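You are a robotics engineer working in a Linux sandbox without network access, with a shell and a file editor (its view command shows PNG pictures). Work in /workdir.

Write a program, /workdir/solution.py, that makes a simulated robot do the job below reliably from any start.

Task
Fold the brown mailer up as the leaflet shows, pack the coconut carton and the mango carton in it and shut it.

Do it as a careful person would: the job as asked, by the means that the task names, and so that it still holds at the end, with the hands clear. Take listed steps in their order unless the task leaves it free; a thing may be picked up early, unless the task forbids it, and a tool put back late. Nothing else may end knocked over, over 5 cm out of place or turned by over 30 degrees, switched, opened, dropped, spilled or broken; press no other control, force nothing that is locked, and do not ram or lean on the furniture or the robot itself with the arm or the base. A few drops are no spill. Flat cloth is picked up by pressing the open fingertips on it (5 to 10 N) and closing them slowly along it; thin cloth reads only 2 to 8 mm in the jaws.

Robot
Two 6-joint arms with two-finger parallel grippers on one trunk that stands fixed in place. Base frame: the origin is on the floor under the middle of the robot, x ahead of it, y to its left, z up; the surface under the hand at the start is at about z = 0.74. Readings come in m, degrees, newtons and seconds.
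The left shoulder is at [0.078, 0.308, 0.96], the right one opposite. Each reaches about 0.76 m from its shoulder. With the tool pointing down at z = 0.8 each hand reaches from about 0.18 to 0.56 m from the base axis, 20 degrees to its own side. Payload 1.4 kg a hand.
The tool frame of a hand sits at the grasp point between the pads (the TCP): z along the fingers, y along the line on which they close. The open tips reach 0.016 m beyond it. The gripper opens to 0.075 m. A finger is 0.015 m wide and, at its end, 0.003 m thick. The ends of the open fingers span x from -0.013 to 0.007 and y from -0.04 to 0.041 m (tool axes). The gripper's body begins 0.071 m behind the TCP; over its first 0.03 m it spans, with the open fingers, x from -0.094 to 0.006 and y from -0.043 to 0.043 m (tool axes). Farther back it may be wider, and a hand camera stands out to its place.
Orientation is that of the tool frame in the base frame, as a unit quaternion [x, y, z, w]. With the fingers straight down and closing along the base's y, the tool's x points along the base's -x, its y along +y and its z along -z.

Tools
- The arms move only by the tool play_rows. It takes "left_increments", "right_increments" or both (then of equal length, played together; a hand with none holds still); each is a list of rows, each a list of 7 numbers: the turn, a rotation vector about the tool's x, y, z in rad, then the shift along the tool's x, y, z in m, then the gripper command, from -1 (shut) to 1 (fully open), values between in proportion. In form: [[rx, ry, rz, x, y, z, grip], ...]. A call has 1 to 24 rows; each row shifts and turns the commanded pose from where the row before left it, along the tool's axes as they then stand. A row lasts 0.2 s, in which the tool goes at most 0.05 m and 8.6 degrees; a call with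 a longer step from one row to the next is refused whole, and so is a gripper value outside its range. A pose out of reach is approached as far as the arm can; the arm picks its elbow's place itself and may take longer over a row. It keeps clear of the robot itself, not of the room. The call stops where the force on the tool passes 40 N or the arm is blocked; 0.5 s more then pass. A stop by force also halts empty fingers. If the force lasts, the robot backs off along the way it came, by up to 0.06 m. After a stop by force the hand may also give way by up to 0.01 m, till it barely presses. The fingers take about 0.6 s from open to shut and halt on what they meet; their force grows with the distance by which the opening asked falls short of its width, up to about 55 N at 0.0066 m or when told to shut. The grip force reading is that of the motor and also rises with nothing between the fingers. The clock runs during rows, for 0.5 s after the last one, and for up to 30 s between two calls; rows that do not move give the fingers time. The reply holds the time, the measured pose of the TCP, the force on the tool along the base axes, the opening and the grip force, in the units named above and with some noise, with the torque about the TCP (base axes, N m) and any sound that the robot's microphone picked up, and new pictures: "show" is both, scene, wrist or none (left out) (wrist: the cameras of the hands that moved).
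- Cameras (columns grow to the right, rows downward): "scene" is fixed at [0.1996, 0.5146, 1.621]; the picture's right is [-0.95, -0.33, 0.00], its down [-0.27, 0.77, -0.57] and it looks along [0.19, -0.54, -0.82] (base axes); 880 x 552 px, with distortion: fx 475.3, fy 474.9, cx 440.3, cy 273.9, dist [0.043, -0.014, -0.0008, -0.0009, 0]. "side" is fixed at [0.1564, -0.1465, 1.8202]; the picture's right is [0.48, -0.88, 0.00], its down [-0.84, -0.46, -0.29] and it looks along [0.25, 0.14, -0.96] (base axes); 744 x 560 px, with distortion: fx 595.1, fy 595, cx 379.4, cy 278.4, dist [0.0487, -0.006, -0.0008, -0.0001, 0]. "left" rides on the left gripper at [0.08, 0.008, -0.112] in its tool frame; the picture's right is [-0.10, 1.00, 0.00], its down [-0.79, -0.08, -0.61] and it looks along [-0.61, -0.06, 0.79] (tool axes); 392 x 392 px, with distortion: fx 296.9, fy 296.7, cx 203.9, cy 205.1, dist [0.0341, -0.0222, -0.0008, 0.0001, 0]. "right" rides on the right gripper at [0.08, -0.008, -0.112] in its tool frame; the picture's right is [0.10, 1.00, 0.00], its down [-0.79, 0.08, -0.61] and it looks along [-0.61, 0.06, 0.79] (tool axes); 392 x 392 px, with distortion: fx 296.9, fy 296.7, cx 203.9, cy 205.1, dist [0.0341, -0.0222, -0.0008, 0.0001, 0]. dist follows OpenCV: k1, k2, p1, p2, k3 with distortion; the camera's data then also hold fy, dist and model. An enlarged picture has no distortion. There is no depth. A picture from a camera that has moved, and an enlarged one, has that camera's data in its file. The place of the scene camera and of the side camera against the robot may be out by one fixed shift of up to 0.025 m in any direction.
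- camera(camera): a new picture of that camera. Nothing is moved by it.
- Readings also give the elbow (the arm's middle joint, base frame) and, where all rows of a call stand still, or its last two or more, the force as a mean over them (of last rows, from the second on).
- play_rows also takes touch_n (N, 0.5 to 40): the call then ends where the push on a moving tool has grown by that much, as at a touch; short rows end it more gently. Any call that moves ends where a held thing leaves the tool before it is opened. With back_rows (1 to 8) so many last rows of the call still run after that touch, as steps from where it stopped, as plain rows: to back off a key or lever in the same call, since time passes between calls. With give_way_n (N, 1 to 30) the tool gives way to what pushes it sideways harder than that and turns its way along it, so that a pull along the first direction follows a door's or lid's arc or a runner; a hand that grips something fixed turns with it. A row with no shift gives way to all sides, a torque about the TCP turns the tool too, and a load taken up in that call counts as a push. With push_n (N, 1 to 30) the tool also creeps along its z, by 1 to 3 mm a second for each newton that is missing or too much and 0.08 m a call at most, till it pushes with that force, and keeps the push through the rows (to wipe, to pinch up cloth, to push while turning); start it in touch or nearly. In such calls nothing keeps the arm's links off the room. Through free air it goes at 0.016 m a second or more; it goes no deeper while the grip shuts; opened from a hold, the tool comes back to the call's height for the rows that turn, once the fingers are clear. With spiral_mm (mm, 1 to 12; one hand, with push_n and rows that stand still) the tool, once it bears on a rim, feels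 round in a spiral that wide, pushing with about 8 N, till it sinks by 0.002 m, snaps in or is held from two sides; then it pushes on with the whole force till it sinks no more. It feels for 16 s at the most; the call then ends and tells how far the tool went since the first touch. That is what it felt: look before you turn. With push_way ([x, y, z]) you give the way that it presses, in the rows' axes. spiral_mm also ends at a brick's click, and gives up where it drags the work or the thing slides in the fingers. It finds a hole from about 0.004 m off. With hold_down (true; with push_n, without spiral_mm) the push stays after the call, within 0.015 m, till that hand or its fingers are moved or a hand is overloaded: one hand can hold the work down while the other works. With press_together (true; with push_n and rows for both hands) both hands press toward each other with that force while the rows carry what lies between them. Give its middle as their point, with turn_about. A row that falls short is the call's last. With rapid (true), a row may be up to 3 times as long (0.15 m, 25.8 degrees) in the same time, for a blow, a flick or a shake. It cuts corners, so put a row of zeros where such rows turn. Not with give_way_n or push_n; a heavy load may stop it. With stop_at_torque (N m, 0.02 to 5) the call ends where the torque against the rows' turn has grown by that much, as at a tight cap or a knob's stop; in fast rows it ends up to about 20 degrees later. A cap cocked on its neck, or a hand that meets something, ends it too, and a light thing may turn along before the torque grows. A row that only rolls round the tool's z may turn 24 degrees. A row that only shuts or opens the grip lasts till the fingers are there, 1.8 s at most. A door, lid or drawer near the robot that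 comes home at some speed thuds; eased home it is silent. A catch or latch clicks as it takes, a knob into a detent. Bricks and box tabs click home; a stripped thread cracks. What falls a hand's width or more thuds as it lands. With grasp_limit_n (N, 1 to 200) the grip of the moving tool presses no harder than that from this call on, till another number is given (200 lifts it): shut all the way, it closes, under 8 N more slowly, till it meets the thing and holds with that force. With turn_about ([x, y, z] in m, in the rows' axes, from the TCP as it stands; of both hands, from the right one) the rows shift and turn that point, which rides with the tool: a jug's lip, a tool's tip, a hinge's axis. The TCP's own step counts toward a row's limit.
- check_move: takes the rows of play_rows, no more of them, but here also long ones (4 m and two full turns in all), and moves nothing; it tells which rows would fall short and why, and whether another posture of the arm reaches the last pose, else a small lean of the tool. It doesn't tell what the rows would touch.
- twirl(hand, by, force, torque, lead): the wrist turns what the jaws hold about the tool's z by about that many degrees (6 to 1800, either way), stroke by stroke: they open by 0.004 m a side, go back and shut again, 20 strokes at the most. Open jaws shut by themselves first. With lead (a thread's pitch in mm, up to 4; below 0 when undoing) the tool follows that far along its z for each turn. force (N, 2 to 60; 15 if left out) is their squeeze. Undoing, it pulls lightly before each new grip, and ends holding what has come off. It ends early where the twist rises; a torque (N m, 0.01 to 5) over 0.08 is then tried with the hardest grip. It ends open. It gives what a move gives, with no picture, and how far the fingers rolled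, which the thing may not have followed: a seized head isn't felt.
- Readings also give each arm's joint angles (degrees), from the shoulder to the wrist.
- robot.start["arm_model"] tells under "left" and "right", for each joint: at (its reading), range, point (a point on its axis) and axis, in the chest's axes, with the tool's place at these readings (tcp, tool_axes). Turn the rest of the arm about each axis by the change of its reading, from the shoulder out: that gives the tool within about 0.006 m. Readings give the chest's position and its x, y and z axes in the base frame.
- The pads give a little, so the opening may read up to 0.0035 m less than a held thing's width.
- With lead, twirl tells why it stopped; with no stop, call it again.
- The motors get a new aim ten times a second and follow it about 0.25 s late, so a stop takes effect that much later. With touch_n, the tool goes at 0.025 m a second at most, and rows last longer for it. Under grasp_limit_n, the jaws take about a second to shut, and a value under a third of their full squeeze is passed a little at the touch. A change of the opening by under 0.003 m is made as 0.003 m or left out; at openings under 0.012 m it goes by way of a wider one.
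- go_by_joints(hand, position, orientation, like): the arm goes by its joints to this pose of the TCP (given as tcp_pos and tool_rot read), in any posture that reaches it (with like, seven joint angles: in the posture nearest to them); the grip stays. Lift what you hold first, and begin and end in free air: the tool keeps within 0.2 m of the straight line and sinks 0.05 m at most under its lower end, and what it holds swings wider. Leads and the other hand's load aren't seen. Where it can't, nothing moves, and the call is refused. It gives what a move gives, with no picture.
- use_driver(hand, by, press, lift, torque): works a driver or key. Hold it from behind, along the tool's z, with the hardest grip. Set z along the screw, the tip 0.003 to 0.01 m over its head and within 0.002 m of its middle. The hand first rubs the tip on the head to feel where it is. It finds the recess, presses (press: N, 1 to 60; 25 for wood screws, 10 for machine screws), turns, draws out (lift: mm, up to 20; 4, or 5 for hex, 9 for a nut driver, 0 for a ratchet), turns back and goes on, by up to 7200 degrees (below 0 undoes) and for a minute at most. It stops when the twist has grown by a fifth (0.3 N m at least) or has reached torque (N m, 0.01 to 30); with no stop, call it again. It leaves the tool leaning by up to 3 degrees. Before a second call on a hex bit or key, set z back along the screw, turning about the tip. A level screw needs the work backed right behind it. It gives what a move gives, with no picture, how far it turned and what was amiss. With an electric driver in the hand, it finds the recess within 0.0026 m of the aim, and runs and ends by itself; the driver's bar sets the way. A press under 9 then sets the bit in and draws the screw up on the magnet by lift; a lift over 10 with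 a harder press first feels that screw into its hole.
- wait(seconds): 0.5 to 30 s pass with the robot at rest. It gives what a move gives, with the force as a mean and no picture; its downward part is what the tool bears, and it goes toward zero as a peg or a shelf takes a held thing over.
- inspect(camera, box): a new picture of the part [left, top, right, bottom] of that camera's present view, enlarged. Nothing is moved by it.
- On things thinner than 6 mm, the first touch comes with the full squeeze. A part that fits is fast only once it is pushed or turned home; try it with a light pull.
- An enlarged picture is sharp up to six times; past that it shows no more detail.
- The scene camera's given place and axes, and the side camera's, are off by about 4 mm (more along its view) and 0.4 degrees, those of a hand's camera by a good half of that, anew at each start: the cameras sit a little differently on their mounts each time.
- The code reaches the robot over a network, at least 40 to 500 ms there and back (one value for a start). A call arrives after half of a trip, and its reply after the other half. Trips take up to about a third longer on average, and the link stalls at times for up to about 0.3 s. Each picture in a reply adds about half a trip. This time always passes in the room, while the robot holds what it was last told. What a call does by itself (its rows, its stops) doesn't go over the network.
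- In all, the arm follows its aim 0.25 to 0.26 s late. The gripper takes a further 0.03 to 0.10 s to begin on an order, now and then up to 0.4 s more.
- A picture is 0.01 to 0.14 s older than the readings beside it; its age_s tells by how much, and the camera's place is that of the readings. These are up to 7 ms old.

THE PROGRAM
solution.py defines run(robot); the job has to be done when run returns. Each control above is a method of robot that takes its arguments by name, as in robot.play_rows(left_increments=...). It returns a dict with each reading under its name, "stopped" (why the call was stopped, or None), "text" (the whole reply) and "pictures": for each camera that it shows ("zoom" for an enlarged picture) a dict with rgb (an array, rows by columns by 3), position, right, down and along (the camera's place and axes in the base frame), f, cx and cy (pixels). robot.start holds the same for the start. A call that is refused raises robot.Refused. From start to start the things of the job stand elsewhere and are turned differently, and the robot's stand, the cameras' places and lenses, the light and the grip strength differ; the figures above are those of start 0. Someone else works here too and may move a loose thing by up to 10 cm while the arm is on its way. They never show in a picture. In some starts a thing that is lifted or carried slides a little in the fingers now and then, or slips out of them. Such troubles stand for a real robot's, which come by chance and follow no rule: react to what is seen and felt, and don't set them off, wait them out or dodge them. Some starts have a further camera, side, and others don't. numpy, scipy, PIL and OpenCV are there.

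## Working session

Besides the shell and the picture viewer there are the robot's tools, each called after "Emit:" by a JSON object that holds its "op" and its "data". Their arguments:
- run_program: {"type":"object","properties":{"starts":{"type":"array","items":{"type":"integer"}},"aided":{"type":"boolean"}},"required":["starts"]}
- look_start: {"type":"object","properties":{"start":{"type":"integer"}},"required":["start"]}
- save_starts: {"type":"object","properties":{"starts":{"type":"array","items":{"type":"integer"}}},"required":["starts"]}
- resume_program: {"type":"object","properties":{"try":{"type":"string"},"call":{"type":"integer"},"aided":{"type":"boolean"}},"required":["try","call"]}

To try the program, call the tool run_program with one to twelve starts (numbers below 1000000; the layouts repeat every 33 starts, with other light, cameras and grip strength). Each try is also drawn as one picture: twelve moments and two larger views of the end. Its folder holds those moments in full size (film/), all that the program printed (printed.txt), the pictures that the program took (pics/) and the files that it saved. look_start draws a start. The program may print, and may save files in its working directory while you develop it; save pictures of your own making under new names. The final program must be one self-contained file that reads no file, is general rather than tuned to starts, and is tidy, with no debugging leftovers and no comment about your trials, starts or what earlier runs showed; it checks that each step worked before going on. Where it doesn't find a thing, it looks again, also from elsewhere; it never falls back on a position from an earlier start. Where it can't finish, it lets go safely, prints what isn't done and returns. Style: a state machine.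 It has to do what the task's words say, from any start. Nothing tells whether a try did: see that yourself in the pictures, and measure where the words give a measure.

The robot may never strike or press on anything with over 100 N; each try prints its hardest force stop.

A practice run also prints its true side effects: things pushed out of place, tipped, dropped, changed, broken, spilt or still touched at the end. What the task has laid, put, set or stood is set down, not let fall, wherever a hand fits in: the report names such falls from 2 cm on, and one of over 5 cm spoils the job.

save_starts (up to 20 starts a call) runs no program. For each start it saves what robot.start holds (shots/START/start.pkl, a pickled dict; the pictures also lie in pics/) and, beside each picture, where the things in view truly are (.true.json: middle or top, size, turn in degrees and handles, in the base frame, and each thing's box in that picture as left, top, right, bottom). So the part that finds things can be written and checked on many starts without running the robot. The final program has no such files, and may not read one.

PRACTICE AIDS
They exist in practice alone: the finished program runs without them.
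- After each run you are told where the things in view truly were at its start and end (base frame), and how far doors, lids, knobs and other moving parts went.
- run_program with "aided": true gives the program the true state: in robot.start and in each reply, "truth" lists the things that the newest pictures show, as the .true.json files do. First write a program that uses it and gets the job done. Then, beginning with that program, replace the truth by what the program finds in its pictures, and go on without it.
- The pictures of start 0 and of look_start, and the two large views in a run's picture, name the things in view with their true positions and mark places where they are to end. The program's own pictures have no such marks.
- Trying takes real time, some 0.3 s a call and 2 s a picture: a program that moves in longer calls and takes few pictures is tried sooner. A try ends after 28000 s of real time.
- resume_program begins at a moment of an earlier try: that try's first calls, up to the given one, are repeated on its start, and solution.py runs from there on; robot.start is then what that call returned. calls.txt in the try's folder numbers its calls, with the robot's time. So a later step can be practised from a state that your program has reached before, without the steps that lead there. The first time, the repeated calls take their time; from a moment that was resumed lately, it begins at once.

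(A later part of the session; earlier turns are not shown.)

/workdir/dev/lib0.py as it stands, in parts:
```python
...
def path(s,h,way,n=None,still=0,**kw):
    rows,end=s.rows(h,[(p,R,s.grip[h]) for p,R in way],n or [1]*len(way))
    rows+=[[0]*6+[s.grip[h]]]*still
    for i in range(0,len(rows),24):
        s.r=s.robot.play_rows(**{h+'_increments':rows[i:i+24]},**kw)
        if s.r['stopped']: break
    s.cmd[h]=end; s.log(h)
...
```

```bash
cd /workdir && sed -n 330,600p src/e_job.py; cat dev/dry.py; cat /tmp/e1.py
```

```text
            self.bear_on_side(hand, force, 14, height)
            if self.link.clicks >= clicks + 2:
                break
        if self.link.clicks == clicks:
            raise Failed("the tabs won't go into their slots")
        for _ in range(4):
            self.bear_on_side(hand, 24, 14, height)
            if arm.force()[2] > 20:
                break
            height -= 3
        self.bear_on_side(hand, 16, 14, 18)
        arm.grip(0, 3, grasp_limit_n=25)

    def side_stands(self, side):
        self.let_go(*((-1,) if side > 0 else (1, -1)))
        if side in self.holds:
            self.look(-side, {("back ear", -side): 80.0})
            return self.angle("outer", side) > 78
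        self.look(side, {("outer", side): None, ("back", 0): None})
        if self.angle("outer", side) > 78:
            self.angles |= {(name, side): angle for name, angle in SQUARE.items()} | {("back", 0): 89.5}
        return self.angle("outer", side) > 78

    # ---- the cartons

    def level(self, name):
        """The height on which a carton is to lie in the box."""
        return CARD + Carton.SIZE[2] * list(CARTONS).index(name)

    def pack(self, name):
        """Carries a carton low to the box, over its wall, and sets it down in the middle."""
        if self.grasp_of(self.cartons[name], PLAIN_GRASPS)[0] < 3:
            self.put_aside(name, MAILER.rim(self.box, self.angles))
        lean, _ = self.take(name, PLAIN_GRASPS)
        _, arm, taken = self.load
        hand, axes = self.hands(arm.side)[0], attitude(0, lean, 0)
        self.carry(taken._replace(opening=0).moved(32 * UP), 12)
        for place in ([270, -25, 40], [180, -20, 40], [176, -18, 94], [60, -8, 94], [0, -2, 94]):
            self.carry(hand.pose(place, axes))
            arm.learn()
        self.set_down(hand.pose([0, -1, self.level(name) + taken.tip[2]], axes), 55)
        hand.go([0, -6, 110], axes, 55, step=15)

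    def is_packed(self, name):
        """Tells whether enough of a carton's colour shows inside the box."""
        side = -np.sign(self.cartons[name].y)
        self.look(side, {})
        hand, _ = self.hands(side)
        hand.look_from(INSIDE_LOOK)
        view, (u, v) = self.view(hand.arm.name), np.mgrid[-80:81:4, -50:51:4]
        inside = self.box.world(np.stack([u, v, 0 * u + self.level(name) + Carton.SIZE[2]], axis=-1))
        likeness = view.sample(view.likeness[name], view.camera.project(inside))
        hand.look_from(BOX_LOOKS[0])
        return (likeness > np.median(likeness) + 0.6).mean() > 0.06

    # ---- the lid

    def fold_wing(self, side):
        """One finger pushes the wing round; the jaws then pinch it toward the lid, so that it will stay square."""
        self.hold_front_wall(-side)
        hand, _ = self.hands(side)
        axes, lid, now = attitude(0, 66, 0), self.angle("lid"), self.angle("wing", side)
        gap = 19 - (now > 60) * np.clip(0.9 * (88 - now), 3, 11)

        def pose(angle, load=0.0, opening=56.0):
            wing = LID_HINGE.beside(lid + 2 * load * cosd(angle), 64, WING_U)
            return hand.pose(wing.at(38, angle, 3), axes, opening, -BACK, load * wing.along(angle + 90))

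        start = pose(min(now, 85) - 42)
        hand.arrive([start.moved(hand.vector([50, 0, 25])), start], 2.0)
        hand.arm.stroke([pose(angle, 2.0) for angle in arc(min(now, 85) - 20, 115)], 3, 8)
        pinch = LID_HINGE.at(64, lid) + [46, 1.3 - gap / 2, 0]
        hand.arm.follow([hand.pose(pinch + [6, 0, 0], axes, 48), hand.pose(pinch, axes, gap)], step=4, rest=3)
        self.link.call("wait", seconds=6)
        hand.arm.follow([hand.pose(pinch + [4, -4, 0], axes, 50), pose(112), pose(85),
                         pose(85).moved(hand.vector([60, 0, 15]))], step=8)

    def fold_tuck(self):
        """Takes the tuck flap by its corner and turns it forward, while the lid gives way backward."""
        self.hold_front_wall(-1)
        hand, _ = self.hands(1)
        first, last = np.array([self.angle("lid"), self.angle("tuck")]), np.array([-28, 110 + 8 * self.attempt])

        def pose(lid, tuck, opening=0.0, back=0.0, load=0.0):
            axes = spin(RIGHT, lid + tuck) @ attitude(0, 33, 0)
            tip = tuck_flap(lid, 30).at(24, lid + tuck) - back * axes[:, 2]
            return hand.pose(tip, axes, opening, force=-load * LID_HINGE.along(lid + 90))

        hand.go([170, 0, 230], attitude(0, 40, 0), 50)
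        hand.arrive([pose(*first, 50, 65), pose(*first, 50)], 2.0)
        hand.arm.grip(0, 4, grasp_limit_n=200)
        hand.arm.stroke([pose(*each, load=2) for each in np.linspace(first, last, 17)[1:]], 4, 8)
        self.link.call("wait", seconds=6)
        hand.arm.follow([pose(-10, 62), pose(-10, 62, 40)], step=8, rest=2)
        hand.arm.follow([pose(-10, 62, 40, 70)])

    def lower_lid(self):
        """Draws the lid down by its corner, pinches the tuck flap in and leads it behind the front wall."""
        self.hold_rim(-1)
        hand, _ = self.hands(1)
        now = self.angle("lid")

        def load(lid, tuck):
            return np.interp(tuck, (76, 112), (0, 4.5)) * LID_HINGE.along(lid + tuck + 90) + 2 * LID_HINGE.along(lid + 90)

        def pinch(lid, tuck, radius, pitch):
            """Astride the lid's corner: one fingertip so far out on the tuck flap, the other on the lid."""
            axes = spin(RIGHT, pitch) @ attitude(0, 16, 0)
            front, across, normal = tuck_flap(lid, 0).at(radius, lid + tuck, 2), -axes[:, 1], LID_HINGE.along(lid + 90)
            opening = (LID_HINGE.at(0, lid, 3) - front) @ normal / (across @ normal)
            return hand.pose(front + opening * across, axes, min(OPEN, opening), BACK, load(lid, tuck))

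        def release(lid):
            """The one fingertip stays on the lid; the other keeps above the front wall, and leaves the flap to it."""
            axes = spin(RIGHT, np.interp(lid, (62, 80), (28, 0))) @ attitude(0, 16, 0)
            return hand.pose(LID_HINGE.at(66, lid, 3), axes, np.interp(lid, (70, 80), (49.5, 70)), BACK,
                             load(lid, np.interp(lid, (69, 76), (112, 76))))

        start = pinch(now, self.angle("tuck"), 17, np.interp(now, (0, 45), (18, 0)))._replace(strain=np.zeros(6))
        hand.go([150, -20, 240], attitude(0, 35, 0), 30)
        hand.arrive([start.moved(45 * UP), start.moved(10 * UP)], 2.0)
        for way in ([pinch(lid, 76, 17, np.interp(lid, (0, 45), (18, 0))) for lid in arc(now, 46, 4)],
                    [pinch(46, 82, radius, 0) for radius in arc(17, 42, 4)],
                    [pinch(46, tuck, 42, (tuck - 82) / 2.6) for tuck in arc(82, 114 + 3 * self.attempt, 4)],
                    [pinch(lid, 114 + 3 * self.attempt, 42, lid - 34) for lid in arc(46, 62, 3)]
                    + [release(lid) for lid in arc(64, 89, 2)]):
            hand.arm.stroke(way, max(3, len(way) // 4), 4)
        self.link.call("wait", seconds=4)
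        hand.rise(150)

    def lid_is_down(self, least):
        """Tells whether the lid has come down to an angle, with its tuck flap behind the front wall."""
        expected = max(least, 70.0)
        self.look(1, {("lid", 0): expected, ("tuck", 0): 173 - expected})
        lid = self.angle("lid")
        _, v, z = tuck_flap(lid, 0).at(TUCK, lid + self.angle("tuck"))
        return lid > least and z < WALL + 2 and v > -WALL_V - 3.5

    def press_lid(self):
        """Presses the lid home near its front edge."""
        self.hold_rim(-1)
        hand, _ = self.hands(1)
        axes, top = attitude(0, 16, 0), SIDE + 90.5 / np.tan(np.radians(max(self.angle("lid"), 55)))
        hand.come_down([0, -34, top + 12], axes, over=top + 35)
        hand.arm.stroke([hand.pose([0, -34, height], axes, force=-(2 + 4 * self.attempt) * UP)
                         for height in arc(max(top, 72) + 4, 67, 3)], 3, 4, rest=2)
        self.link.call("wait", seconds=4)
        hand.rise(130)

    def step_back(self):
        self.let_go(1, -1)
        self.link.call("wait", seconds=5)


# ---------------------------------------------------------------- the state machine

class State(NamedTuple):
    """A step, its check, how often it may be tried, and the state that follows a miss if that is another."""
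    act: Callable
    check: Callable = None
    tries: int = 3
    after_miss: str = None


def shows(side, moved, low, high, give=0.0):
    """A check: a hand looks at the creases just moved, and finds the first of them between two angles."""
    def check(job):
        job.look(side, moved)
        slack = give * job.attempt
        return low - slack <= job.angles[next(iter(moved))] <= high + slack
    return check


def ear_states(side, name):
    return {
        f"turn in the {name} front ear": State(
            partial(Job.turn_front_ear, side=side), shows(side, {("front ear", side): 90, ("front", 0): None}, 74, 125, 4), 4),
        f"turn up the {name} back ear": State(
            partial(Job.turn_back_ear, side=side), shows(side, {("back ear", side): 88}, 76, 115, 4), 4)}


def strip_state(side):
    return State(partial(Job.bend_side, side=side),
                 shows(side, {("outer", side): 42, ("inner", side): 12, ("rim", side): 6}, 27, 70, 2), 4)


def wing_state(side):
    return State(partial(Job.fold_wing, side=side), shows(side, {("wing", side): 89}, 81, 118, 2), 4)


STATES = {
    "find the things": State(Job.survey, tries=4),
    "lay out the blank": State(Job.lay_out, tries=8),
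    "measure the blank": State(Job.measure, None, 4, "lay out the blank"),
    "lift the front wall": State(Job.start_front_wall, shows(1, {("front", 0): 15, ("front ear", 1): 28}, 8, 60), 5),
    "flatten its ear": State(Job.flatten_front_ear, shows(1, {("front ear", 1): 8, ("front", 0): 10}, -30, 19, 5)),
    "bend the front wall": State(Job.bend_front_wall, shows(1, {("front", 0): 89, ("front ear", 1): -12}, 87, 105, 1), 4),
    "draw the mailer nearer": State(Job.draw_nearer),
    **ear_states(1, "right"),
    "bend the right side": strip_state(1),
    **ear_states(-1, "left"),
    "raise the back wall": State(Job.raise_back_wall, shows(1, {("back", 0): 88}, 72, 104), 8),
    "square the front wall": State(Job.nudge_front_wall, shows(1, {("front", 0): 90, ("back", 0): None}, 86, 100, 3), 6,
                                   "raise the back wall"),
    "square the back wall": State(Job.square_back_wall, None, 5, "raise the back wall"),
    "roll in the right side": State(partial(Job.roll_side, side=1), partial(Job.side_stands, side=1), 3, "raise the back wall"),
    "bend the left side": strip_state(-1),
    "roll in the left side": State(partial(Job.roll_side, side=-1), partial(Job.side_stands, side=-1)),
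    **{f"pack the {name} carton": State(partial(Job.pack, name=name), partial(Job.is_packed, name=name), 5) for name in CARTONS},
    "fold the left wing": wing_state(-1),
    "fold the right wing": wing_state(1),
    "fold the tuck flap": State(Job.fold_tuck, shows(1, {("tuck", 0): 58, ("lid", 0): -8}, 42, 90, 3)),
    "lower the lid": State(Job.lower_lid, partial(Job.lid_is_down, least=57), 4),
    "press the lid home": State(Job.press_lid, partial(Job.lid_is_down, least=86.5), 5),
    "step back": State(Job.step_back, partial(Job.lid_is_down, least=86), 3, "press the lid home"),
}


def advance(job, name, tries):
    """Runs one state and tells the next; None after the last."""
    state, names, done = STATES[name], list(STATES), False
    job.attempt = tries[name]
    tries[name] += 1
    try:
        state.act(job)
        done = True
    except Failed as trouble:
        print(f"{name}: {trouble}")
        job.recover()
    try:
        done = state.check(job) if state.check else done
    except Failed as trouble:
        print(f"{name}: {trouble}")
        job.recover()
        done = False
    return dict(zip(names, names[1:])).get(name) if done else state.after_miss or name


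def finish(job, name, tries):
    while name and tries[name] < STATES[name].tries:
        name = advance(job, name, tries)
    if name:
        job.recover()
        print("Not done:", ", ".join(list(STATES)[list(STATES).index(name):]))
    for arm in job.arms:
        with suppress(Failed):
            job.aside(arm)


def run(robot):
    finish(Job(robot), next(iter(STATES)), Counter())
"""ideal robot: runs solution.py's experiment, reports hand-hand, table, slab clearance and joint room"""
import sys,os,numpy as np,pickle
sys.path.insert(0,'/workdir/dev'); import model as M
from scipy.spatial.transform import Rotation as Rot
os.makedirs('/tmp/dry',exist_ok=True); os.chdir('/tmp/dry'); open('log.txt','w')
G={'__name__':'sol'}; exec(open('/workdir/solution.py').read(),G); G['DRY']=True
SLAB={'slab':M.box((-0.1,0.165),(-0.44,0.44),(0.81,0.872)),'pole':M.cyl((0,0,0.86),(0,0,1.6),0.04)}
TRACE=[]; LABEL=['']
G['mark']=lambda n:(LABEL.__setitem__(0,n),print('--',n))
class Fake:
    class Refused(Exception): pass
    def __init__(s):
        s.start=pickle.load(open('/workdir/shots/32/start.pkl','rb')); s.start.pop('pictures'); s.n=0; s.t=0; s.load(s.start); s.frames=[]
    def load(s,r):
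        s.P={h:[np.array(r[h+'_tcp_pos']),Rot.from_quat(r[h+'_tool_rot']).as_matrix(),r[h+'_finger_gap']*1000] for h in('left','right')}
    def reply(s,stop=None):
        r=dict(stopped=stop,text='',time_s=s.t,pictures={})
        for h,(p,R,g) in s.P.items(): r.update({h+'_tcp_pos':p,h+'_tool_rot':Rot.from_matrix(R).as_quat(),h+'_finger_gap':g/1000,h+'_contact_force':np.zeros(3),h+'_grasp_force':0,h+'_torque':np.zeros(3)})
        return r
    def wait(s,seconds): s.t+=seconds; return s.reply()
    def play_rows(s,left_increments=None,right_increments=None,**kw):
        s.n+=1; worst={}; stop=None
        inc={h:v for h,v in(('left',left_increments),('right',right_increments)) if v}
        N=len(list(inc.values())[0]); s.t+=0.2*N+0.7
        for i in range(N):
            for h,v in inc.items():
                p,R,g=s.P[h]; r=v[i]; assert np.linalg.norm(r[:3])<0.15 and np.linalg.norm(r[3:6])<0.05,r
                s.P[h]=[p+R@r[3:6],R@Rot.from_rotvec(r[:3]).as_matrix(),(r[6]+1)*37.5]
            if 'touch_n' in kw and any(min(v[:,2].min() for v in M.arm_parts(h,*s.P[h]).values())<0.7415 for h in inc): stop='touch'; break
            if i%2 and i<N-1: continue
            A={h:M.arm_parts(h,*s.P[h]) for h in s.P}
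            for h in inc: TRACE.append((LABEL[0],h,*s.P[h]))
            def note(k,val,w=''):
                if k not in worst or val<worst[k][0]: worst[k]=(round(val),w)
            for c in M.clearance(A['left'],A['right'],0.012)[:1]: note('HANDS',c[0],c[1:])
            for h in inc:
                for c in M.clearance({k:v for k,v in A[h].items() if k!='upper'},SLAB,0.012)[:1]: note('SLAB',c[0],c[1:])
                q,room=M.ik(h,*s.P[h][:2])
                if room<4: note('ROOM',room,q.round())
                for k,v in A[h].items():
                    if k[-2:]!='_0' and v[:,2].min()<0.745: note('TABLE',(v[:,2].min()-0.74)*1000,k)
        s.frames.append({h:list(v) for h,v in s.P.items()})
        if worst: print('call',s.n,[h[0] for h in inc],worst)
        return s.reply(stop)
G['Hand'].peel=lambda s,c,l,p,h: s.arm.follow([s.pose(c.at(r,an,b),G['PEEL_AXES'],32,c.out) for r,an,b in((l-10,0,-100),(l+5,0,-45),(l+5,0,0),(l,0,0),(l,13,0))])
G['Arm'].exerting=lambda s,p,f,at=0:p; G['Hand'].feel=lambda s,p,a,o=0.,f=None:(s.go(p,a,o,f),p[2])[1]
G['Arm'].hold_down=lambda s,f:None
rb=Fake(); G['RESUME']=None; G['JOINT_FRICTION']=np.zeros(6); job=G['dev_job'](rb)
x=float(sys.argv[1]) if len(sys.argv)>1 else 378
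job.box=G['Frame'](x,float(sys.argv[2]) if len(sys.argv)>2 else 0,-90)
def look(s,side,moved):
    for place in G['BOX_LOOKS' if s.angle('inner',-1)>75 else 'FLAP_LOOKS']: s.hands(side)[0].look_from(place)
    s.angles.update({k:v+3*(v==86.5 or v==86) for k,v in moved.items() if v is not None})
G['Bench'].look=look
bear=G['Job'].bear_on_side
def b(s,h,f,*a): bear(s,h,f,*a); s.link.clicks+=2*(f>20)
G['Job'].bear_on_side=b; G['Bench'].view=lambda s,c,t=0:None; G['Bench'].check_load=lambda s:None
G['Bench'].spot_carton=lambda *a,**k:True; G['fit']=lambda *a,**k:(0,0,1); G['find']=lambda v,s,a,f,*r:(f,1)
class T:
    room=margin=lambda s,p:99
job.table=T(); job.station=job.box; job.cartons={'coconut':G['Frame'](460,380,170),'mango':G['Frame'](540,-400,30)}
job.dev_state='lift the front wall'
for a in job.arms: job.aside(a)
G['experiment'](job); print(open('log.txt').read()[-400:]); print('calls',rb.n,'time',round(rb.t)); pickle.dump(rb.frames,open('frames.pkl','wb'))
pickle.dump(TRACE,open('trace.pkl','wb'))
_seat=Job.seat_side
def seat(self,hand,clicks):
    if hand.arm.side>0: self.dev_clicks=clicks; mark('rolled')
    Dev.quiet=False; _seat(self,hand,clicks); Dev.quiet=True
Job.seat_side=seat
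```

Emit:
{"op": "resume_program", "data": {"try": "072_start13", "call": 401, "aided": true}}

```text
start 13: the program ran to its end; ended at 1128 s after 144 calls; force stops 2, the hardest at 41 N; side effects: none; picture: runs/073_start13/film.png
truly, at the start (base frame, m): brown mailer middle [0.358, 0.045, 0.741], turned -161.0 degrees; coconut carton middle [0.395, 0.316, 0.75], turned -37.0 degrees; brown mailer inside top [0.359, 0.042, 0.743], turned -161.0 degrees; mango carton middle [0.389, -0.369, 0.75], turned 75.0 degrees; brown mailer right lid wing middle [0.314, -0.154, 0.741], turned to 0.0 degrees (shut 90.0, open 0.0); brown mailer lid middle [0.414, -0.12, 0.741], turned to -0.0 degrees (shut 90.0, open 0.0); brown mailer tuck flap middle [0.441, -0.198, 0.741], turned to -0.0 degrees (shut 90.0, open 0.0); brown mailer right back ear middle [0.277, -0.074, 0.741], turned to 0.0 degrees (shut 90.0, open 0.0); brown mailer back wall middle [0.386, -0.038, 0.741], turned to -0.0 degrees (shut 90.0, open 0.0); brown mailer left lid wing middle [0.514, -0.086, 0.741], turned to 0.0 degrees (shut 90.0, open 0.0); brown mailer right outer wall middle [0.239, 0.005, 0.741], turned to -0.0 degrees (shut 90.0, open 0.0); brown mailer left back ear middle [0.494, 0.0, 0.741], turned to 0.0 degrees (shut 90.0, open 0.0); brown mailer right wall top middle [0.206, -0.006, 0.741], turned to -0.0 degrees (shut 90.0, open 0.0); brown mailer right inner wall middle [0.174, -0.017, 0.741], turned to -0.0 degrees (shut 90.0, open 0.0); brown mailer left outer wall middle [0.476, 0.086, 0.741], turned to -0.0 degrees (shut 90.0, open 0.0); brown mailer right front ear middle [0.221, 0.09, 0.741], turned to -0.0 degrees (shut 90.0, open 0.0)
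truly, at the end (base frame, m): brown mailer middle [0.417, -0.008, 0.741], turned -91.0 degrees; coconut carton middle [0.461, 0.381, 0.75], turned 1.0 degrees; brown mailer inside top [0.421, -0.008, 0.743], turned -91.0 degrees; mango carton middle [0.387, -0.369, 0.75], turned 74.0 degrees; brown mailer left lid wing middle [0.477, 0.096, 0.86], turned to 0.5 degrees (shut 90.0, open 0.0); brown mailer right lid wing middle [0.473, -0.114, 0.86], turned to 0.0 degrees (shut 90.0, open 0.0); brown mailer left wall top middle [0.418, 0.082, 0.805], turned to 89.1 degrees (shut 90.0, open 0.0); brown mailer left front ear middle [0.387, 0.083, 0.772], turned to 89.5 degrees (shut 90.0, open 0.0); brown mailer left outer wall middle [0.418, 0.086, 0.773], turned to 89.6 degrees (shut 90.0, open 0.0); brown mailer left inner wall middle [0.418, 0.079, 0.774], turned to 90.3 degrees (shut 90.0, open 0.0); brown mailer right wall top middle [0.415, -0.098, 0.805], turned to 82.1 degrees (shut 90.0, open 0.0); brown mailer left back ear middle [0.45, 0.082, 0.772], turned to 89.5 degrees (shut 90.0, open 0.0); brown mailer right outer wall middle [0.415, -0.101, 0.773], turned to 89.6 degrees (shut 90.0, open 0.0); brown mailer right inner wall middle [0.416, -0.094, 0.774], turned to 97.1 degrees (shut 90.0, open 0.0); brown mailer right back ear middle [0.447, -0.098, 0.772], turned to 89.5 degrees (shut 90.0, open 0.0); brown mailer right front ear middle [0.384, -0.097, 0.772], turned to 89.5 degrees (shut 90.0, open 0.0)
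truly, parts that move: brown mailer right lid wing turns from 90 (shut) to 0 (open) degrees: 0 at the start, 0 to 0 on the way, 0 at the end; brown mailer lid turns from 90 (shut) to 0 (open) degrees: -0 at the start, -0.4 to -0 on the way, -0.4 at the end; brown mailer tuck flap turns from 90 (shut) to 0 (open) degrees: -0 at the start, -0 to -0 on the way, -0 at the end; brown mailer right back ear turns from 90 (shut) to 0 (open) degrees: 0 at the start, 0 to 149.5 on the way, 89.5 at the end; brown mailer back wall turns from 90 (shut) to 0 (open) degrees: -0 at the start, -0 to 89.4 on the way, 89.4 at the end; brown mailer left lid wing turns from 90 (shut) to 0 (open) degrees: 0 at the start, 0 to 0.6 on the way, 0.5 at the end; brown mailer right outer wall turns from 90 (shut) to 0 (open) degrees: -0 at the start, -0 to 90.5 on the way, 89.6 at the end; brown mailer left back ear turns from 90 (shut) to 0 (open) degrees: 0 at the start, 0 to 150.9 on the way, 89.5 at the end
```

```bash
cd /workdir; cat dev/show.py dev/full.py; sed -n 1,174p dev/harness.py | head -120; python dev/show.py 073 13 2>&1 | cut -c1-220 | head -120
```

```text
"""show.py run start [first state] : compact log"""
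import sys,glob,re
for d in sorted(glob.glob('/workdir/runs/%s_start%s'%(sys.argv[1],sys.argv[2]))):
    first=int(sys.argv[3]) if len(sys.argv)>3 else 0; on=first==0; out='== '+d.split('/')[-1]
    for l in open(d+'/log.txt'):
        l=l.rstrip(); m=re.match(r'(\d+) (.*) (#\d+) \d+s$',l)
        if m:
            on=on or int(m[1])>=first
            if on: out+='\n%s%s %s'%(m[1],'+'*('again' in l),m[3])
        elif on:
            if l.startswith('#'): l=re.sub(r' \[\d+ -?\d+ -?\d+ .*','',l); l=re.sub(r'\|e .*?\|F','F',l)[:110]
            l=re.sub(r' \*(feL=0/\S+|top\S+|in[LR]\S+|out\S+)','',l); l=re.sub(r'STOP stopped in row \d+ \(\w+ hand\):','STOP',l); l=re.sub(r' \d+s ([rl]) tip',r' \1',l)
            out+=' |'+re.sub(r'\s+',' ',l).replace(' look ','').replace('off ','')
    print(out)
"""full.py run start from to [regex of angles]"""
import sys,glob,re
d=sorted(glob.glob('/workdir/runs/%s_start%s'%(sys.argv[1],sys.argv[2])))[-1]; a,b=int(sys.argv[3]),int(sys.argv[4]); pat=sys.argv[5] if len(sys.argv)>5 else 'zzz'; last=''
for l in open(d+'/full.txt'):
    m=re.match(r'#(\d+) \d+s (.) tip (.*)',l)
    if m and a<=int(m[1])<=b:
        rest=m[3]; st=re.search(r'\[\d+ -?\d+ -?\d+ -?\d+/\d+\]',rest); ang=' '.join(x for x in re.findall(r'\w+=-?\d+',rest) if re.match(pat,x))
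        head=re.split(r' \[\d|\w+=-?\d',rest)[0]; head=re.sub(r'STOP stopped in row \d+ \(\w+ hand\):','STOP',head); head=re.sub(r'\w+ hand out of reach, approached as far as the arm can','OOR',head)
        s=(st[0] if st else ''); print(m[1],m[2],head.strip()[:int(sys.argv[6]) if len(sys.argv)>6 else 100],s if s!=last else '',ang); last=s


# ======== DEV HARNESS ========
import pickle, base64, zlib, time as _time
np.set_printoptions(precision=1, suppress=True, linewidth=170)
OUT = {}; DATA = []
def say(*a):
    with open('log.txt', 'a') as f: print(*a, file=f)
def truth(r): return {t['name'].replace('brown mailer', 'm'): t for t in r.get('truth') or []}
SHORT = {'m front wall': 'front', 'm back wall': 'back', 'm lid': 'lid', 'm tuck flap': 'tuck'}
for _n, _s in (('left', 'L'), ('right', 'R')):
    SHORT.update({f'm {_n} outer wall': 'out' + _s, f'm {_n} wall top': 'top' + _s, f'm {_n} inner wall': 'in' + _s,
                  f'm {_n} front ear': 'fe' + _s, f'm {_n} back ear': 'be' + _s, f'm {_n} lid wing': 'w' + _s})
def true_angles(r): return {SHORT.get(k, k): v['now'] for k, v in truth(r).items() if 'now' in v}
def true_frame(r):
    t = truth(r); m = t.get('m')
    if not m: return None
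    yaw = m['yaw']
    for a, b in (('right inner wall', 'left inner wall'), ('right outer wall', 'left outer wall')):
        if 'm ' + a in t and 'm ' + b in t and (a[6] == 'o' or max(abs(v['now']) for k, v in t.items() if 'now' in v) < 1):
            key = 'pivot' if a[6] == 'o' else 'centre'
            d = np.array(t['m ' + a][key]) - t['m ' + b][key]; yaw = np.degrees(np.arctan2(d[1], d[0])); break
    return Frame(m['centre'][0] * 1000, m['centre'][1] * 1000, yaw)
def state_text(r):
    m = truth(r).get('m')
    return ('[%d %d %d %.0f/%d] ' % (*np.round(np.array(m['centre']) * 1000 - TABLE), m['yaw'], m['tilt']) if m else '') + \
        ' '.join(f'{k}={v:.0f}' for k, v in sorted(true_angles(r).items()) if abs(v) > 1.5)
class Dev:
    told = True; all = False; job = None; quiet = True; stop = None; seen = {}; views = []; count = 0; last = ''
def other(arm):
    o = [a for a in Dev.job.arms if a is not arm][0]; F = o.force() @ (Dev.job.box or Frame(0, 0, 0)).axes
    return ' |O %.0f %.0f %.0f' % tuple(F) if np.linalg.norm(F) > 6 else ''
_call = Link.call
def call(self, name, **kw):
    Dev.count += 1; r = _call(self, name, **kw); job = Dev.job
    if name == 'play_rows' and job is not None:
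        for arm in job.arms:
            if arm.name + '_increments' in kw:
                DATA.append((arm.side, arm.sent, arm.reading(), arm.force(), np.array(r[arm.name + '_torque']), bool(r['stopped']), Dev.count))
                tip, axes = arm.pose()[:2]; B = job.box or Frame(0, 0, 0)
                f = lambda v, n=0: ' '.join(f'{x:.{n}f}' for x in v)
                st = state_text(r); snd = [l[:150] for l in r['text'].split('\n') if any(w in l.lower() for w in ('sound', 'click', 'hear', 'thud')) or arm.name + ' hand out of reach' in l]
                line = f"#{Dev.count} {r['time_s']:.0f}s {arm.name[0]} tip {f(B.local(tip))} |e {f((tip - arm.target()[0]) @ B.axes)} |F {f(arm.force() @ B.axes)} |g {arm.gap():.0f}" + other(arm) + \
                    (' STOP' if r['stopped'] else '') + (' ' + str(r['stopped'])[:260 if not Dev.told else 70] if r['stopped'] and 'touch_n' not in kw else '') + ' ' + ' '.join(snd)
                Dev.told = Dev.told or bool(r['stopped'] and 'touch_n' not in kw)
                if Dev.quiet and not (r['stopped'] and 'touch_n' not in kw) and not snd:
                    with open('full.txt', 'a') as g: print(line, st, file=g)
                    continue
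                with open('full.txt', 'a') as g: print(line, st, file=g)
                if len(kw[arm.name + '_increments']) > 2 or st != Dev.last or r['stopped'] or Dev.all: say(line, st if st != Dev.last else '')
                Dev.last = st
    return r
Link.call = call
def snap(name, cam='side', at=(0, 20, 40), half=200):
    job = Dev.job
    if DRY: return
    c, size = job.dev_cams[cam]; P = job.box.world(at)
    px = c.project(P); w = half * c.lens[0] / c.depth(P); H, W = size
    box = [max(0, px[0] - w), max(0, px[1] - w * H / W), min(W, px[0] + w), min(H, px[1] + w * H / W)]
    r = job.link.call('inspect', camera=cam, box=[int(b) for b in box])
    keep(name, r['pictures']['zoom']); say('snap', name, state_text(r)); Dev.last = state_text(r)
def keep(name, picture):
    job = Dev.job
    OUT[name] = dict(picture, truth=job.link.readings.get('truth'), box=job.box and (job.box.x, job.box.y, job.box.yaw),
                     arms=[(a.reading(), a.gap(), a.model.copy()) for a in job.arms])
def pack_state(job):
    robot = job.link.robot; job.link.robot = None; job.link.readings.pop('pictures', None)
    import io
    class P(pickle.Pickler):
        def reducer_override(self, o):
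            if isinstance(o, type) and o.__module__ == Job.__module__: return (eval, (o.__name__, 'G'))
            return NotImplemented
    def enc(o, memo={}):
        if isinstance(o, (list, tuple)): return (list if isinstance(o, list) else tuple)(enc(x, memo) for x in o)
        if isinstance(o, dict): return {k: enc(v, memo) for k, v in o.items()}
        if type(o).__module__ == Job.__module__:
            if id(o) not in memo:
                memo[id(o)] = d = {'__cls__': type(o).__name__}; d.update(enc(o.__dict__, memo))
            return memo[id(o)]
        return o
    blob = pickle.dumps((enc(job, {}), Dev.count, job.link.readings['time_s'])); job.link.robot = robot
    return blob
def unpack_state(blob, robot):
    memo = {}
    def dec(o):
        if isinstance(o, (list, tuple)): return type(o)(dec(x) for x in o)
        if isinstance(o, dict):
            if '__cls__' not in o: return {k: dec(v) for k, v in o.items()}
            if id(o) not in memo:
                memo[id(o)] = x = object.__new__(globals()[o['__cls__']])
                x.__dict__.update({k: dec(v) for k, v in o.items() if k != '__cls__'})
            return memo[id(o)]
        return o
    data, Dev.count, _ = pickle.loads(blob); job = dec(data); job.link.robot = robot
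    return job
def mark(name):
    if DRY: return
    open(f'ck_{name}.pkl', 'wb').write(pack_state(Dev.job)); say(f'== ck {name} call {Dev.count}')
DRY = False
def dev_job(robot):
    if RESUME and robot.start['time_s'] > 0:
        key = min(RESUME, key=lambda t: abs(t - robot.start['time_s']))
        job = unpack_state(zlib.decompress(base64.b64decode(RESUME[key])), robot)
    else:
        job = Job(robot); job.dev_state, job.dev_tries, job.dev_off = next(iter(STATES)), {}, (0, 0, 0)
        job.dev_cams = {k: (Camera.of(p), p['rgb'].shape[:2]) for k, p in robot.start.get('pictures', {}).items() if k in ('side', 'scene')}
    Dev.job = job
    return job
def run(robot):
    job = dev_job(robot)
    try: experiment(job)
    except Failed as e: say('FAILED', e)
    except Exception:
        import traceback; say(traceback.format_exc())
    finally: pickle.dump(OUT, open('out.pkl', 'wb')); pickle.dump(DATA, open('data.pkl', 'wb'))
def spy(cls, name, after):
    f = getattr(cls, name)
    def g(self, *a, **k):
        r = f(self, *a, **k); after(self, r, *a); return r
    setattr(cls, name, g)
== 073_start13
15 #401 |#411 r 74 23 37 F 1 -1 1 |g 44 STOP the held thing left the tool; the  |#412 r 74 22 38 F -1 0 -1 |g 44 STOP the held thing left the tool; the |== ck rolled call 415 |#416 r 87 26 24 F -3 1 0 |g 17  |#417 r 88 2
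16 #444 |L [391 -1 -91] 1 1 -0.0 a0.69 outL=46/? inL=-9/1 topL=8/4
17 #473 |#488 l -83 30 26 F -1 -2 1 |g 20  |#489 l -83 30 26 F -1 -3 2 |g 20  |#490 l -85 27 23 F 1 -2 8 |g 20  |#491 l -85 27 22 F 2 -1 8 |g 20 |#492 l -86 28 26 F 3 -0 -2 |g 20  |#493 l -86 28 27 F 0 -1 -1 |g 19  |#494
18 #528 | TROUBLE something is in the left hand's way #537 |Traceback (most recent call last): | File "solution.py", line 2164, in run | try: experiment(job) | ~~~~~~~~~~^^^^^ | File "solution.py", line 2227, in experime
```

```bash
cd /workdir && sed -n 120,174p dev/harness.py; sed -n 1,200p runs/073_start13/log.txt | cut -c1-260 | sed -e 's/be[LR]=[0-9]* //g; s/fe[LR]=[0-9]* //g; s/back=[0-9]* //; s/front=[0-9]* //' | head -100
```

```text
    setattr(cls, name, g)
def short(key): return {'outer': 'out', 'rim': 'top', 'inner': 'in', 'front ear': 'fe', 'back ear': 'be', 'wing': 'w'}.get(key[0], key[0]) + ' RL'[key[1]].strip()
def frame_off(job):
    t = true_frame(job.link.readings)
    return t and (job.box.x - t.x, job.box.y - t.y, wrap(job.box.yaw - t.yaw))
def calibrated(job, r, *a):
    job.dev_off = frame_off(job) or (0, 0, 0)
    say('  calibrated', ''.join(ADD), '[%.0f %.0f %.1f]' % (job.box.x, job.box.y, job.box.yaw), 'minus truth %.1f %.1f %.1f' % job.dev_off); ADD.clear()
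ADD = []
spy(Calibration, 'add', lambda s, r, *a: ADD.append('01'[r]))
spy(Bench, 'calibrate', calibrated)
spy(Bench, 'survey', lambda j, r: say('  near', j.table.near, 'station', j.station.x))
spy(Bench, 'take', lambda s, r, n, g: say('  took', n, s.load.arm.name, r, 'gap %.1f' % s.load.arm.gap()))
_view, _look, _advance, _recover, _read, _find = Bench.view, Bench.look, advance, Job.recover, read_mailer, find
def view(self, camera, trim=0.0):
    v = _view(self, camera, trim); Dev.seen.update(true_angles(self.link.readings)); Dev.views.append(v); Dev.frame = true_frame(self.link.readings); return v
def plain(v): return dict(rgb=v.rgb, hidden=np.packbits(v.hidden), origin=v.camera.origin, axes=v.camera.axes, lens=v.camera.lens)
def read_mailer(*a):
    r = _read(*a); Dev.agree.append(r[2]); return r
def find(view, shape, *a):
    r = _find(view, shape, *a)
    if shape is not MAILER and Dev.job.dev_state.startswith('pack') and a[1].z > 0:
        say('  found', shape.name, Dev.job.box.local(r[0].origin), 'yaw %.0f agree %.2f' % (wrap(r[0].yaw - Dev.job.box.yaw), r[1]))
        OUT[f'{Dev.count}_inside'] = dict(views=[plain(view)], frame=(Dev.job.box.x, Dev.job.box.y, Dev.job.box.yaw), name=shape.name, angles=dict(Dev.job.angles))
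    return r
def look(self, side, moved):
    Dev.seen, Dev.views, Dev.agree, before, t0 = {}, [], [], ((self.box.x, self.box.y, self.box.yaw), dict(self.angles)), _time.process_time()
    try: _look(self, side, moved)
    finally:
        if len(Dev.views) >= 2:
            t = Dev.frame; off = t and np.array([self.box.x - t.x, self.box.y - t.y, wrap(self.box.yaw - t.yaw)]) - self.dev_off
            OUT[f'{Dev.count}_{self.dev_state}'] = dict(views=[plain(v) for v in Dev.views[-2:]], side=side, before=before, moved=moved, frame=(self.box.x, self.box.y, self.box.yaw),
                angles=dict(self.angles), truth=dict(Dev.seen), true_frame=t and tuple(np.array([t.x, t.y, t.yaw]) + self.dev_off))
            keys = list(moved) + [k for k in MAILER.panels if k not in moved and abs(Dev.seen.get(short(k), self.angle(*k)) - self.angle(*k)) > 6]
            say('  look', ' RL'[side], '[%.0f %.0f %.0f]' % (self.box.x, self.box.y, self.box.yaw), 'off %.0f %.0f %.1f' % tuple(off) if t else '', 'a%.2f' % max(Dev.agree, default=0) + '!' * (len(Dev.agree) > 1),
                ' '.join(('' if k in moved else '*') + f"{short(k)}={self.angle(*k):.0f}/" + ('%.0f' % Dev.seen[short(k)] if short(k) in Dev.seen else '?') for k in keys), '%.0fs' % (_time.process_time() - t0) * (_time.process_time() - t0 > 12))
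def recover(self):
    import sys
    say('  TROUBLE', str(sys.exc_info()[1])[:110], '#%d' % Dev.count); _recover(self)
def advance(job, name, tries):
    job.dev_state, job.dev_tries = name, dict(tries); n = list(STATES).index(name)
    if not DRY: open(f'ck_{n}' + (f'.{tries[name]}' if tries[name] else '') + '.pkl', 'wb').write(pack_state(job))
    if Dev.stop in (name, n): return None
    line = f"{n} {name}{' (again)' * bool(tries[name])} #{Dev.count} {job.link.readings['time_s']:.0f}s"
    say(line); print(line, file=open('full.txt', 'a'))
    if DRY: mark(name)
    nxt = _advance(job, name, tries)
    if nxt is None: say('DONE', '%.0fs' % job.link.readings['time_s'], state_text(job.link.readings))
    return nxt
Bench.view, Bench.look, Job.recover = view, look, recover
def print(*a, _print=print, **k):
    if k: _print(*a, **k)
    elif a[0] == 'Not done:': say('GAVE UP')
def experiment(job):
    finish(job, job.dev_state, Counter(job.dev_tries))
15 roll in the right side #401 867s
#411 887s r tip 74 23 37 |e 0 -0 -2 |F 1 -1 1 |g 44 STOP stopped in row 2 (right hand): the held thing left the tool; the comma  [392 -1 1 -89/0] inR=125 outR=87 topR=12
#412 888s r tip 74 22 38 |e -0 -1 -1 |F -1 0 -1 |g 44 STOP stopped in row 1 (right hand): the held thing left the tool; the comma  [392 -1 2 -89/0] inR=125 outR=87 topR=12
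== ck rolled call 415
#416 892s r tip 87 26 24 |e -3 3 3 |F -3 1 0 |g 17  [392 -1 1 -89/0] inR=129 outR=90 topR=38
#417 895s r tip 88 26 24 |e -1 3 3 |F -2 1 0 |g 13  [392 -1 1 -89/0] inR=126 outR=90 topR=47
#418 897s r tip 88 24 22 |e -1 1 1 |F 0 2 4 |g 11  [391 -1 2 -90/0] inR=125 outR=90 topR=51
#419 899s r tip 89 21 14 |e -1 -2 -3 |F 1 -2 24 |g 9  [391 -1 1 -90/0] inR=116 outR=90 topR=63
#420 900s r tip 91 19 9 |e 1 -4 -6 |F 5 -6 27 |g 9  [391 -1 1 -90/0] inR=116 outR=90 topR=64
#421 901s r tip 92 19 9 |e 2 -4 -5 |F 4 -6 33 |g 9  
#422 903s r tip 91 19 10 |e 2 -4 -4 |F 4 -4 28 |g 9  [391 -1 1 -90/0] inR=115 outR=90 topR=64
#423 904s r tip 90 24 16 |e 0 1 4 |F 5 -8 22 |g 9 STOP stopped in row 3 (right hand): the force on the tool passed its limit   [391 -1 1 -89/0] inR=115 outR=90 topR=65
#424 905s r tip 87 30 15 |e -3 7 7 |F 6 -12 30 |g 14  [394 0 2 -88/0] inR=106 outR=90 topR=69
#425 907s r tip 84 43 35 |e -6 20 11 |F 0 0 -2 |g 17  [402 -2 5 -86/2] inR=114 outR=90 topR=55
#426 910s r tip 86 44 36 |e -4 21 12 |F 1 -1 -4 |g 10  [403 0 5 -87/3] inR=120 outR=90 topR=59
#427 912s r tip 86 38 33 |e -4 15 9 |F 0 1 -1 |g 10  [400 0 4 -88/2] inR=119 outR=90 topR=60
#428 913s r tip 86 36 27 |e -4 13 8 |F 1 0 6 |g 10  [398 0 2 -88/1] inR=119 outR=90 topR=61
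#429 915s r tip 86 37 24 |e -4 14 10 |F 4 -3 14 |g 10  [397 1 2 -87/0] inR=118 outR=90 topR=61
#430 916s r tip 85 38 20 |e -4 15 11 |F 2 -2 13 |g 10  
#431 917s r tip 87 39 18 |e -3 16 14 |F 3 -6 27 |g 10  [397 1 2 -87/0] inR=106 outR=90 topR=74
#432 918s r tip 88 39 16 |e -2 16 14 |F 3 -8 28 |g 10 heard: click, click [397 1 2 -87/0] inR=99 outR=90 topR=81
#433 920s r tip 85 40 17 |e -4 17 15 |F 3 -9 28 |g 14  [398 1 2 -87/0] inR=96 outR=90 topR=85
#434 921s r tip 85 41 18 |e -5 18 16 |F 3 -7 22 |g 14  [398 1 2 -87/0] inR=93 outR=90 topR=88
#435 923s r tip 85 36 26 |e -5 13 8 |F -0 1 -2 |g 14  [395 1 2 -89/0] inR=93 outR=90 topR=87
#436 925s r tip 87 36 25 |e -3 13 7 |F -1 0 -0 |g 9  [395 2 2 -89/0] inR=94 outR=90 topR=87
  look L [389 -1 -92] off -0 -0 -0.2 a0.63 beL=76/75 
16 bend the left side #444 939s
  look L [391 -1 -91] off 1 1 -0.0 a0.69 outL=46/? inL=-9/1 topL=8/4 
17 roll in the left side #473 998s
#488 1025s l tip -83 30 26 |e 7 7 5 |F -1 -2 1 |g 20  [402 1 3 -93/1] inL=81 inR=95 outL=89 outR=90 topL=85 topR=86
#489 1028s l tip -83 30 26 |e 7 7 5 |F -1 -3 2 |g 20  [402 1 3 -93/1] inL=82 inR=95 outL=89 outR=90 topL=85 topR=86
#490 1029s l tip -85 27 23 |e 5 4 2 |F 1 -2 8 |g 20  [401 2 2 -93/0] inL=82 inR=95 outL=89 outR=90 topL=84 topR=85
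#491 1030s l tip -85 27 22 |e 5 4 1 |F 2 -1 8 |g 20  
#492 1032s l tip -86 28 26 |e 4 5 2 |F 3 -0 -2 |g 20  [401 4 3 -92/1] inL=84 inR=95 outL=89 outR=90 topL=83 topR=85
#493 1034s l tip -86 28 27 |e 4 5 3 |F 0 -1 -1 |g 19  [401 4 3 -92/1] inL=85 inR=95 outL=89 outR=90 topL=82 topR=85
#494 1036s l tip -86 26 24 |e 3 3 -0 |F 1 -2 5 |g 19  [400 4 2 -92/0] inL=86 inR=96 outL=89 outR=90 topL=82 topR=85
#495 1037s l tip -86 26 24 |e 3 3 -0 |F 0 -2 4 |g 19  
#496 1039s l tip -86 27 23 |e 4 4 2 |F 0 -2 5 |g 19  [400 3 2 -92/0] inL=86 inR=96 outL=89 outR=90 topL=81 topR=85
#497 1041s l tip -86 27 23 |e 4 4 2 |F -0 -2 5 |g 19  [400 3 2 -92/0] inL=87 inR=96 outL=89 outR=90 topL=81 topR=85
#498 1043s l tip -86 27 21 |e 4 4 -0 |F -1 -4 13 |g 19  [400 3 2 -93/0] inL=87 inR=96 outL=89 outR=90 topL=81 topR=85
#499 1044s l tip -86 27 21 |e 4 4 -0 |F -0 -4 12 |g 19  [400 3 1 -93/0] inL=87 inR=96 outL=89 outR=90 topL=81 topR=85
#500 1045s l tip -88 27 30 |e 2 4 2 |F 0 0 -2 |g 19  [400 6 5 -92/2] inL=89 inR=96 outL=89 outR=90 topL=80 topR=85
#501 1048s l tip -89 27 30 |e 1 4 2 |F 1 2 0 |g 16  [400 6 5 -92/2] inL=96 inR=96 outL=89 outR=90 topL=76 topR=85
#502 1050s l tip -89 25 26 |e 1 2 -2 |F 1 -1 3 |g 16  [399 5 3 -92/1] inL=96 inR=96 outL=89 outR=90 topL=75 topR=84
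#503 1051s l tip -89 25 26 |e 1 2 -2 |F 0 -1 3 |g 16  
#504 1053s l tip -89 27 22 |e 1 4 1 |F 1 -1 1 |g 17  [400 6 4 -92/1] inL=97 inR=96 outL=89 outR=90 topL=74 topR=84
#505 1055s l tip -91 28 22 |e -1 5 1 |F 2 -0 0 |g 9  [401 4 4 -92/1] inL=110 inR=96 outL=90 outR=90 topL=70 topR=84
#506 1057s l tip -91 26 17 |e -1 3 -4 |F 1 -2 4 |g 9  [399 4 2 -92/0] inL=109 inR=97 outL=90 outR=90 topL=71 topR=84
#507 1058s l tip -91 26 13 |e -1 3 -4 |F -2 -10 28 |g 9  [400 3 2 -92/0] inL=108 inR=97 outL=90 outR=90 topL=72 topR=84
#508 1059s l tip -92 24 10 |e -2 1 -7 |F -3 -7 26 |g 9  [400 3 1 -92/0] inL=108 inR=97 outL=90 outR=90 topL=72 topR=84
#509 1060s l tip -89 29 16 |e 0 6 1 |F -4 -7 18 |g 9 STOP stopped in row 3 (left hand): the force on the tool passed its limit a  [401 2 1 -93/0] inL=107 inR=97 outL=90 outR=90 topL=73 topR=84
#510 1062s l tip -89 29 15 |e 1 6 5 |F -2 -3 25 |g 9  [401 2 2 -93/0] inL=107 inR=97 outL=90 outR=90 topL=73 topR=84
#511 1063s l tip -90 29 14 |e 0 6 7 |F -4 -5 31 |g 9  [401 2 2 -93/0] inL=106 inR=97 outL=90 outR=90 topL=74 topR=84
#512 1065s l tip -87 31 14 |e 3 8 7 |F -2 -7 24 |g 14 heard: click, click [401 2 2 -93/0] inL=90 inR=97 outL=90 outR=90 topL=90 topR=84
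#513 1066s l tip -87 32 15 |e 3 9 8 |F -3 -10 19 |g 14  [401 2 2 -93/0] inL=90 inR=97 outL=90 outR=90 topL=90 topR=84
#514 1067s l tip -86 33 15 |e 4 10 11 |F -2 -12 27 |g 14  [402 1 2 -93/0] inL=90 inR=97 outL=90 outR=90 topL=90 topR=84
#515 1069s l tip -84 38 26 |e 6 15 8 |F -1 -1 -2 |g 14  [402 1 2 -93/0] inL=90 inR=97 outL=90 outR=90 topL=89 topR=84
#516 1071s l tip -85 37 26 |e 5 14 8 |F 1 -0 0 |g 9  [401 0 2 -92/0] inL=90 inR=97 outL=90 outR=90 topL=90 topR=84
  look L [409 -12 -91] off -1 0 1.0 a0.67 outL=82/90 back=91/? *topR=90/82 *inR=90/97 
18 pack the coconut carton #528 1092s
  TROUBLE something is in the left hand's way #537
Traceback (most recent call last):
  File "solution.py", line 2164, in run
    try: experiment(job)
         ~~~~~~~~~~^^^^^
  File "solution.py", line 2227, in experiment
    finish(job, job.dev_state, Counter(job.dev_tries))
    ~~~~~~^^^^^^^^^^^^^^^^^^^^^^^^^^^^^^^^^^^^^^^^^^^^
  File "solution.py", line 2043, in finish
    name = advance(job, name, tries)
  File "solution.py", line 2219, in advance
    nxt = _advance(job, name, tries)
  File "solution.py", line 2033, in advance
    done = state.check(job) if state.check else done
           ~~~~~~~~~~~^^^^^
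  File "solution.py", line 1849, in is_packed
    self.look(side, {})
    ~~~~~~~~~^^^^^^^^^^
  File "solution.py", line 2207, in look
    say('  look', ' RL'[side], '[%.0f %.0f %.0f]' % (self.box.x, self.box.y, self.box.yaw), 'off %.0f %.0f %.1f' % tuple(off) if t else '', 'a%.2f' % max(Dev.agree, default=0) + '!' * (len(Dev.agree) > 1),
                  ~~~~~^^^^^^
TypeError: string indices must be integers, not 'numpy.float64'
```

```bash
cd /workdir && cat dev/ed.py dev/build.py; grep -n "STOP" runs/073_start13/printed.txt | head -3; grep -n "stopped in row" -r runs/073_start13/calls.txt | head -3 | cut -c1-600; sed -n 1,3p runs/073_start13/calls.txt | cut -c1-300; python dev/full.py 073 13 402 424 'inR|outR|topR|feR|beR|front|back' 60
python - <<'E'
import sys; sys.path.insert(0,'dev')
from ed import *
E
```

```text
def sub(f, old, new, count=1):
    p='/workdir/src/'+f if '/' not in f else f; s=open(p).read()
    assert s.count(old)>=1, 'missing: '+old[:70]
    assert count!=1 or s.count(old)==1, 'ambiguous: '+old[:70]
    open(p,'w').write(s.replace(old,new))
def between(f, first, last, new):
    p='/workdir/src/'+f if '/' not in f else f; s=open(p).read()
    i=s.index(first); j=s.index(last,i+len(first)) if last else len(s)
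    open(p,'w').write(s[:i]+new+s[j:])
"""build.py exp.py [run:ckname ...]"""
import sys,glob,base64,zlib,pickle
src=''.join(open(f).read() for f in sorted(glob.glob('/workdir/src/*.py')))
res={}
for arg in sys.argv[2:]:
    run,ck=arg.split(':')
    d=sorted(glob.glob('/workdir/runs/%s*'%run))[0]; b=open(f'{d}/ck_{ck}.pkl','rb').read(); _,n,t=pickle.loads(b)
    res[t]=base64.b64encode(zlib.compress(b)).decode(); print('resume try',d.split('/')[-1],'call',n)
open('/workdir/solution.py','w').write(src+open('/workdir/dev/harness.py').read()+'RESUME = '+repr(res)+'\n'+open(sys.argv[1]).read())
1 4.1 s play_rows
2 9.3 s play_rows
3 9.4 s camera
402 r 130 -31 159 |e -0 -1 -1 |F -2 2 -0 |g 75 |O -1 -1 6 [390 -2 2 -90/0] back=88 front=90 inR=19
403 r 237 23 138 |e 1 -0 1 |F -1 2 -0 |g 75 |O -1 -1 7  back=88 front=90 inR=19
404 r 234 21 76 |e -2 -2 -1 |F 1 -0 3 |g 75 |O -1 -0 6  back=88 front=90 inR=19 outR=39
405 r 160 27 109 |e -6 4 2 |F 3 -1 1 |g 75 [391 -2 2 -90/0] back=88 beR=88 inR=27 outR=66 topR=5
406 r 122 22 111 |e 1 -1 -0 |F 2 -1 1 |g 75 |O -1 -1 7 [390 -1 2 -90/0] beR=89 feR=89 inR=27 outR=85 topR=5
407 r 97 22 98 |e 4 -1 -2 |F 4 -3 3 |g 75  beR=90 feR=90 inR=43 outR=90 topR=15
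408 r 82 23 83 |e -1 -0 0 |F 1 -0 3 |g 75 |O -1 -1 6 [390 -1 1 -90/0] beR=90 feR=90 inR=64 outR=90 topR=17
409 r 82 20 61 |e 2 -3 -2 |F 1 0 2 |g 75 |O -1 -0 6  back=88 beR=89 feR=90 inR=95 outR=85 topR=16
410 r 78 23 51 |e 3 0 1 |F 3 -5 8 |g 58 [391 -2 1 -89/0] back=88 beR=88 feR=96 inR=112 outR=80 topR=9
411 r 74 23 37 |e 0 -0 -2 |F 1 -1 1 |g 44 STOP the held thing left [392 -1 1 -89/0] back=88 beR=89 feR=89 inR=125 outR=87 topR=12
412 r 74 22 38 |e -0 -1 -1 |F -1 0 -1 |g 44 STOP the held thing le [392 -1 2 -89/0] back=88 beR=89 feR=89 inR=125 outR=87 topR=12
413 r 75 22 38 |e 1 -1 -1 |F 1 0 -0 |g 44 [391 -1 2 -90/0] back=88 beR=89 feR=89 inR=125 outR=87 topR=12
414 r 78 24 30 |e -1 1 1 |F 0 -1 3 |g 35 [392 0 1 -90/0] back=88 beR=90 feR=90 inR=134 outR=89 topR=12
415 r 82 25 25 |e -2 2 2 |F 0 -4 7 |g 25 [392 0 2 -90/0] back=88 beR=90 feR=90 inR=135 outR=90 topR=23
416 r 87 26 24 |e -3 3 3 |F -3 1 0 |g 17 [392 -1 1 -89/0] back=88 beR=90 feR=90 inR=129 outR=90 topR=38
417 r 88 26 24 |e -1 3 3 |F -2 1 0 |g 13  back=88 beR=90 feR=90 inR=126 outR=90 topR=47
418 r 88 24 22 |e -1 1 1 |F 0 2 4 |g 11 [391 -1 2 -90/0] back=88 beR=90 feR=90 inR=125 outR=90 topR=51
419 r 89 21 14 |e -1 -2 -3 |F 1 -2 24 |g 9 [391 -1 1 -90/0] back=88 beR=90 feR=90 inR=116 outR=90 topR=63
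420 r 91 19 9 |e 1 -4 -6 |F 5 -6 27 |g 9  back=88 beR=90 feR=90 inR=116 outR=90 topR=64
421 r 92 19 9 |e 2 -4 -5 |F 4 -6 33 |g 9  back=88 beR=90 feR=90 inR=116 outR=90 topR=64
422 r 91 19 10 |e 2 -4 -4 |F 4 -4 28 |g 9  back=88 beR=90 feR=90 inR=115 outR=90 topR=64
423 r 90 24 16 |e 0 1 4 |F 5 -8 22 |g 9 STOP the force on the tool [391 -1 1 -89/0] back=88 beR=90 feR=90 inR=115 outR=90 topR=65
424 r 87 30 15 |e -3 7 7 |F 6 -12 30 |g 14 [394 0 2 -88/0] back=88 beR=90 feR=90 inR=106 outR=90 topR=69
```

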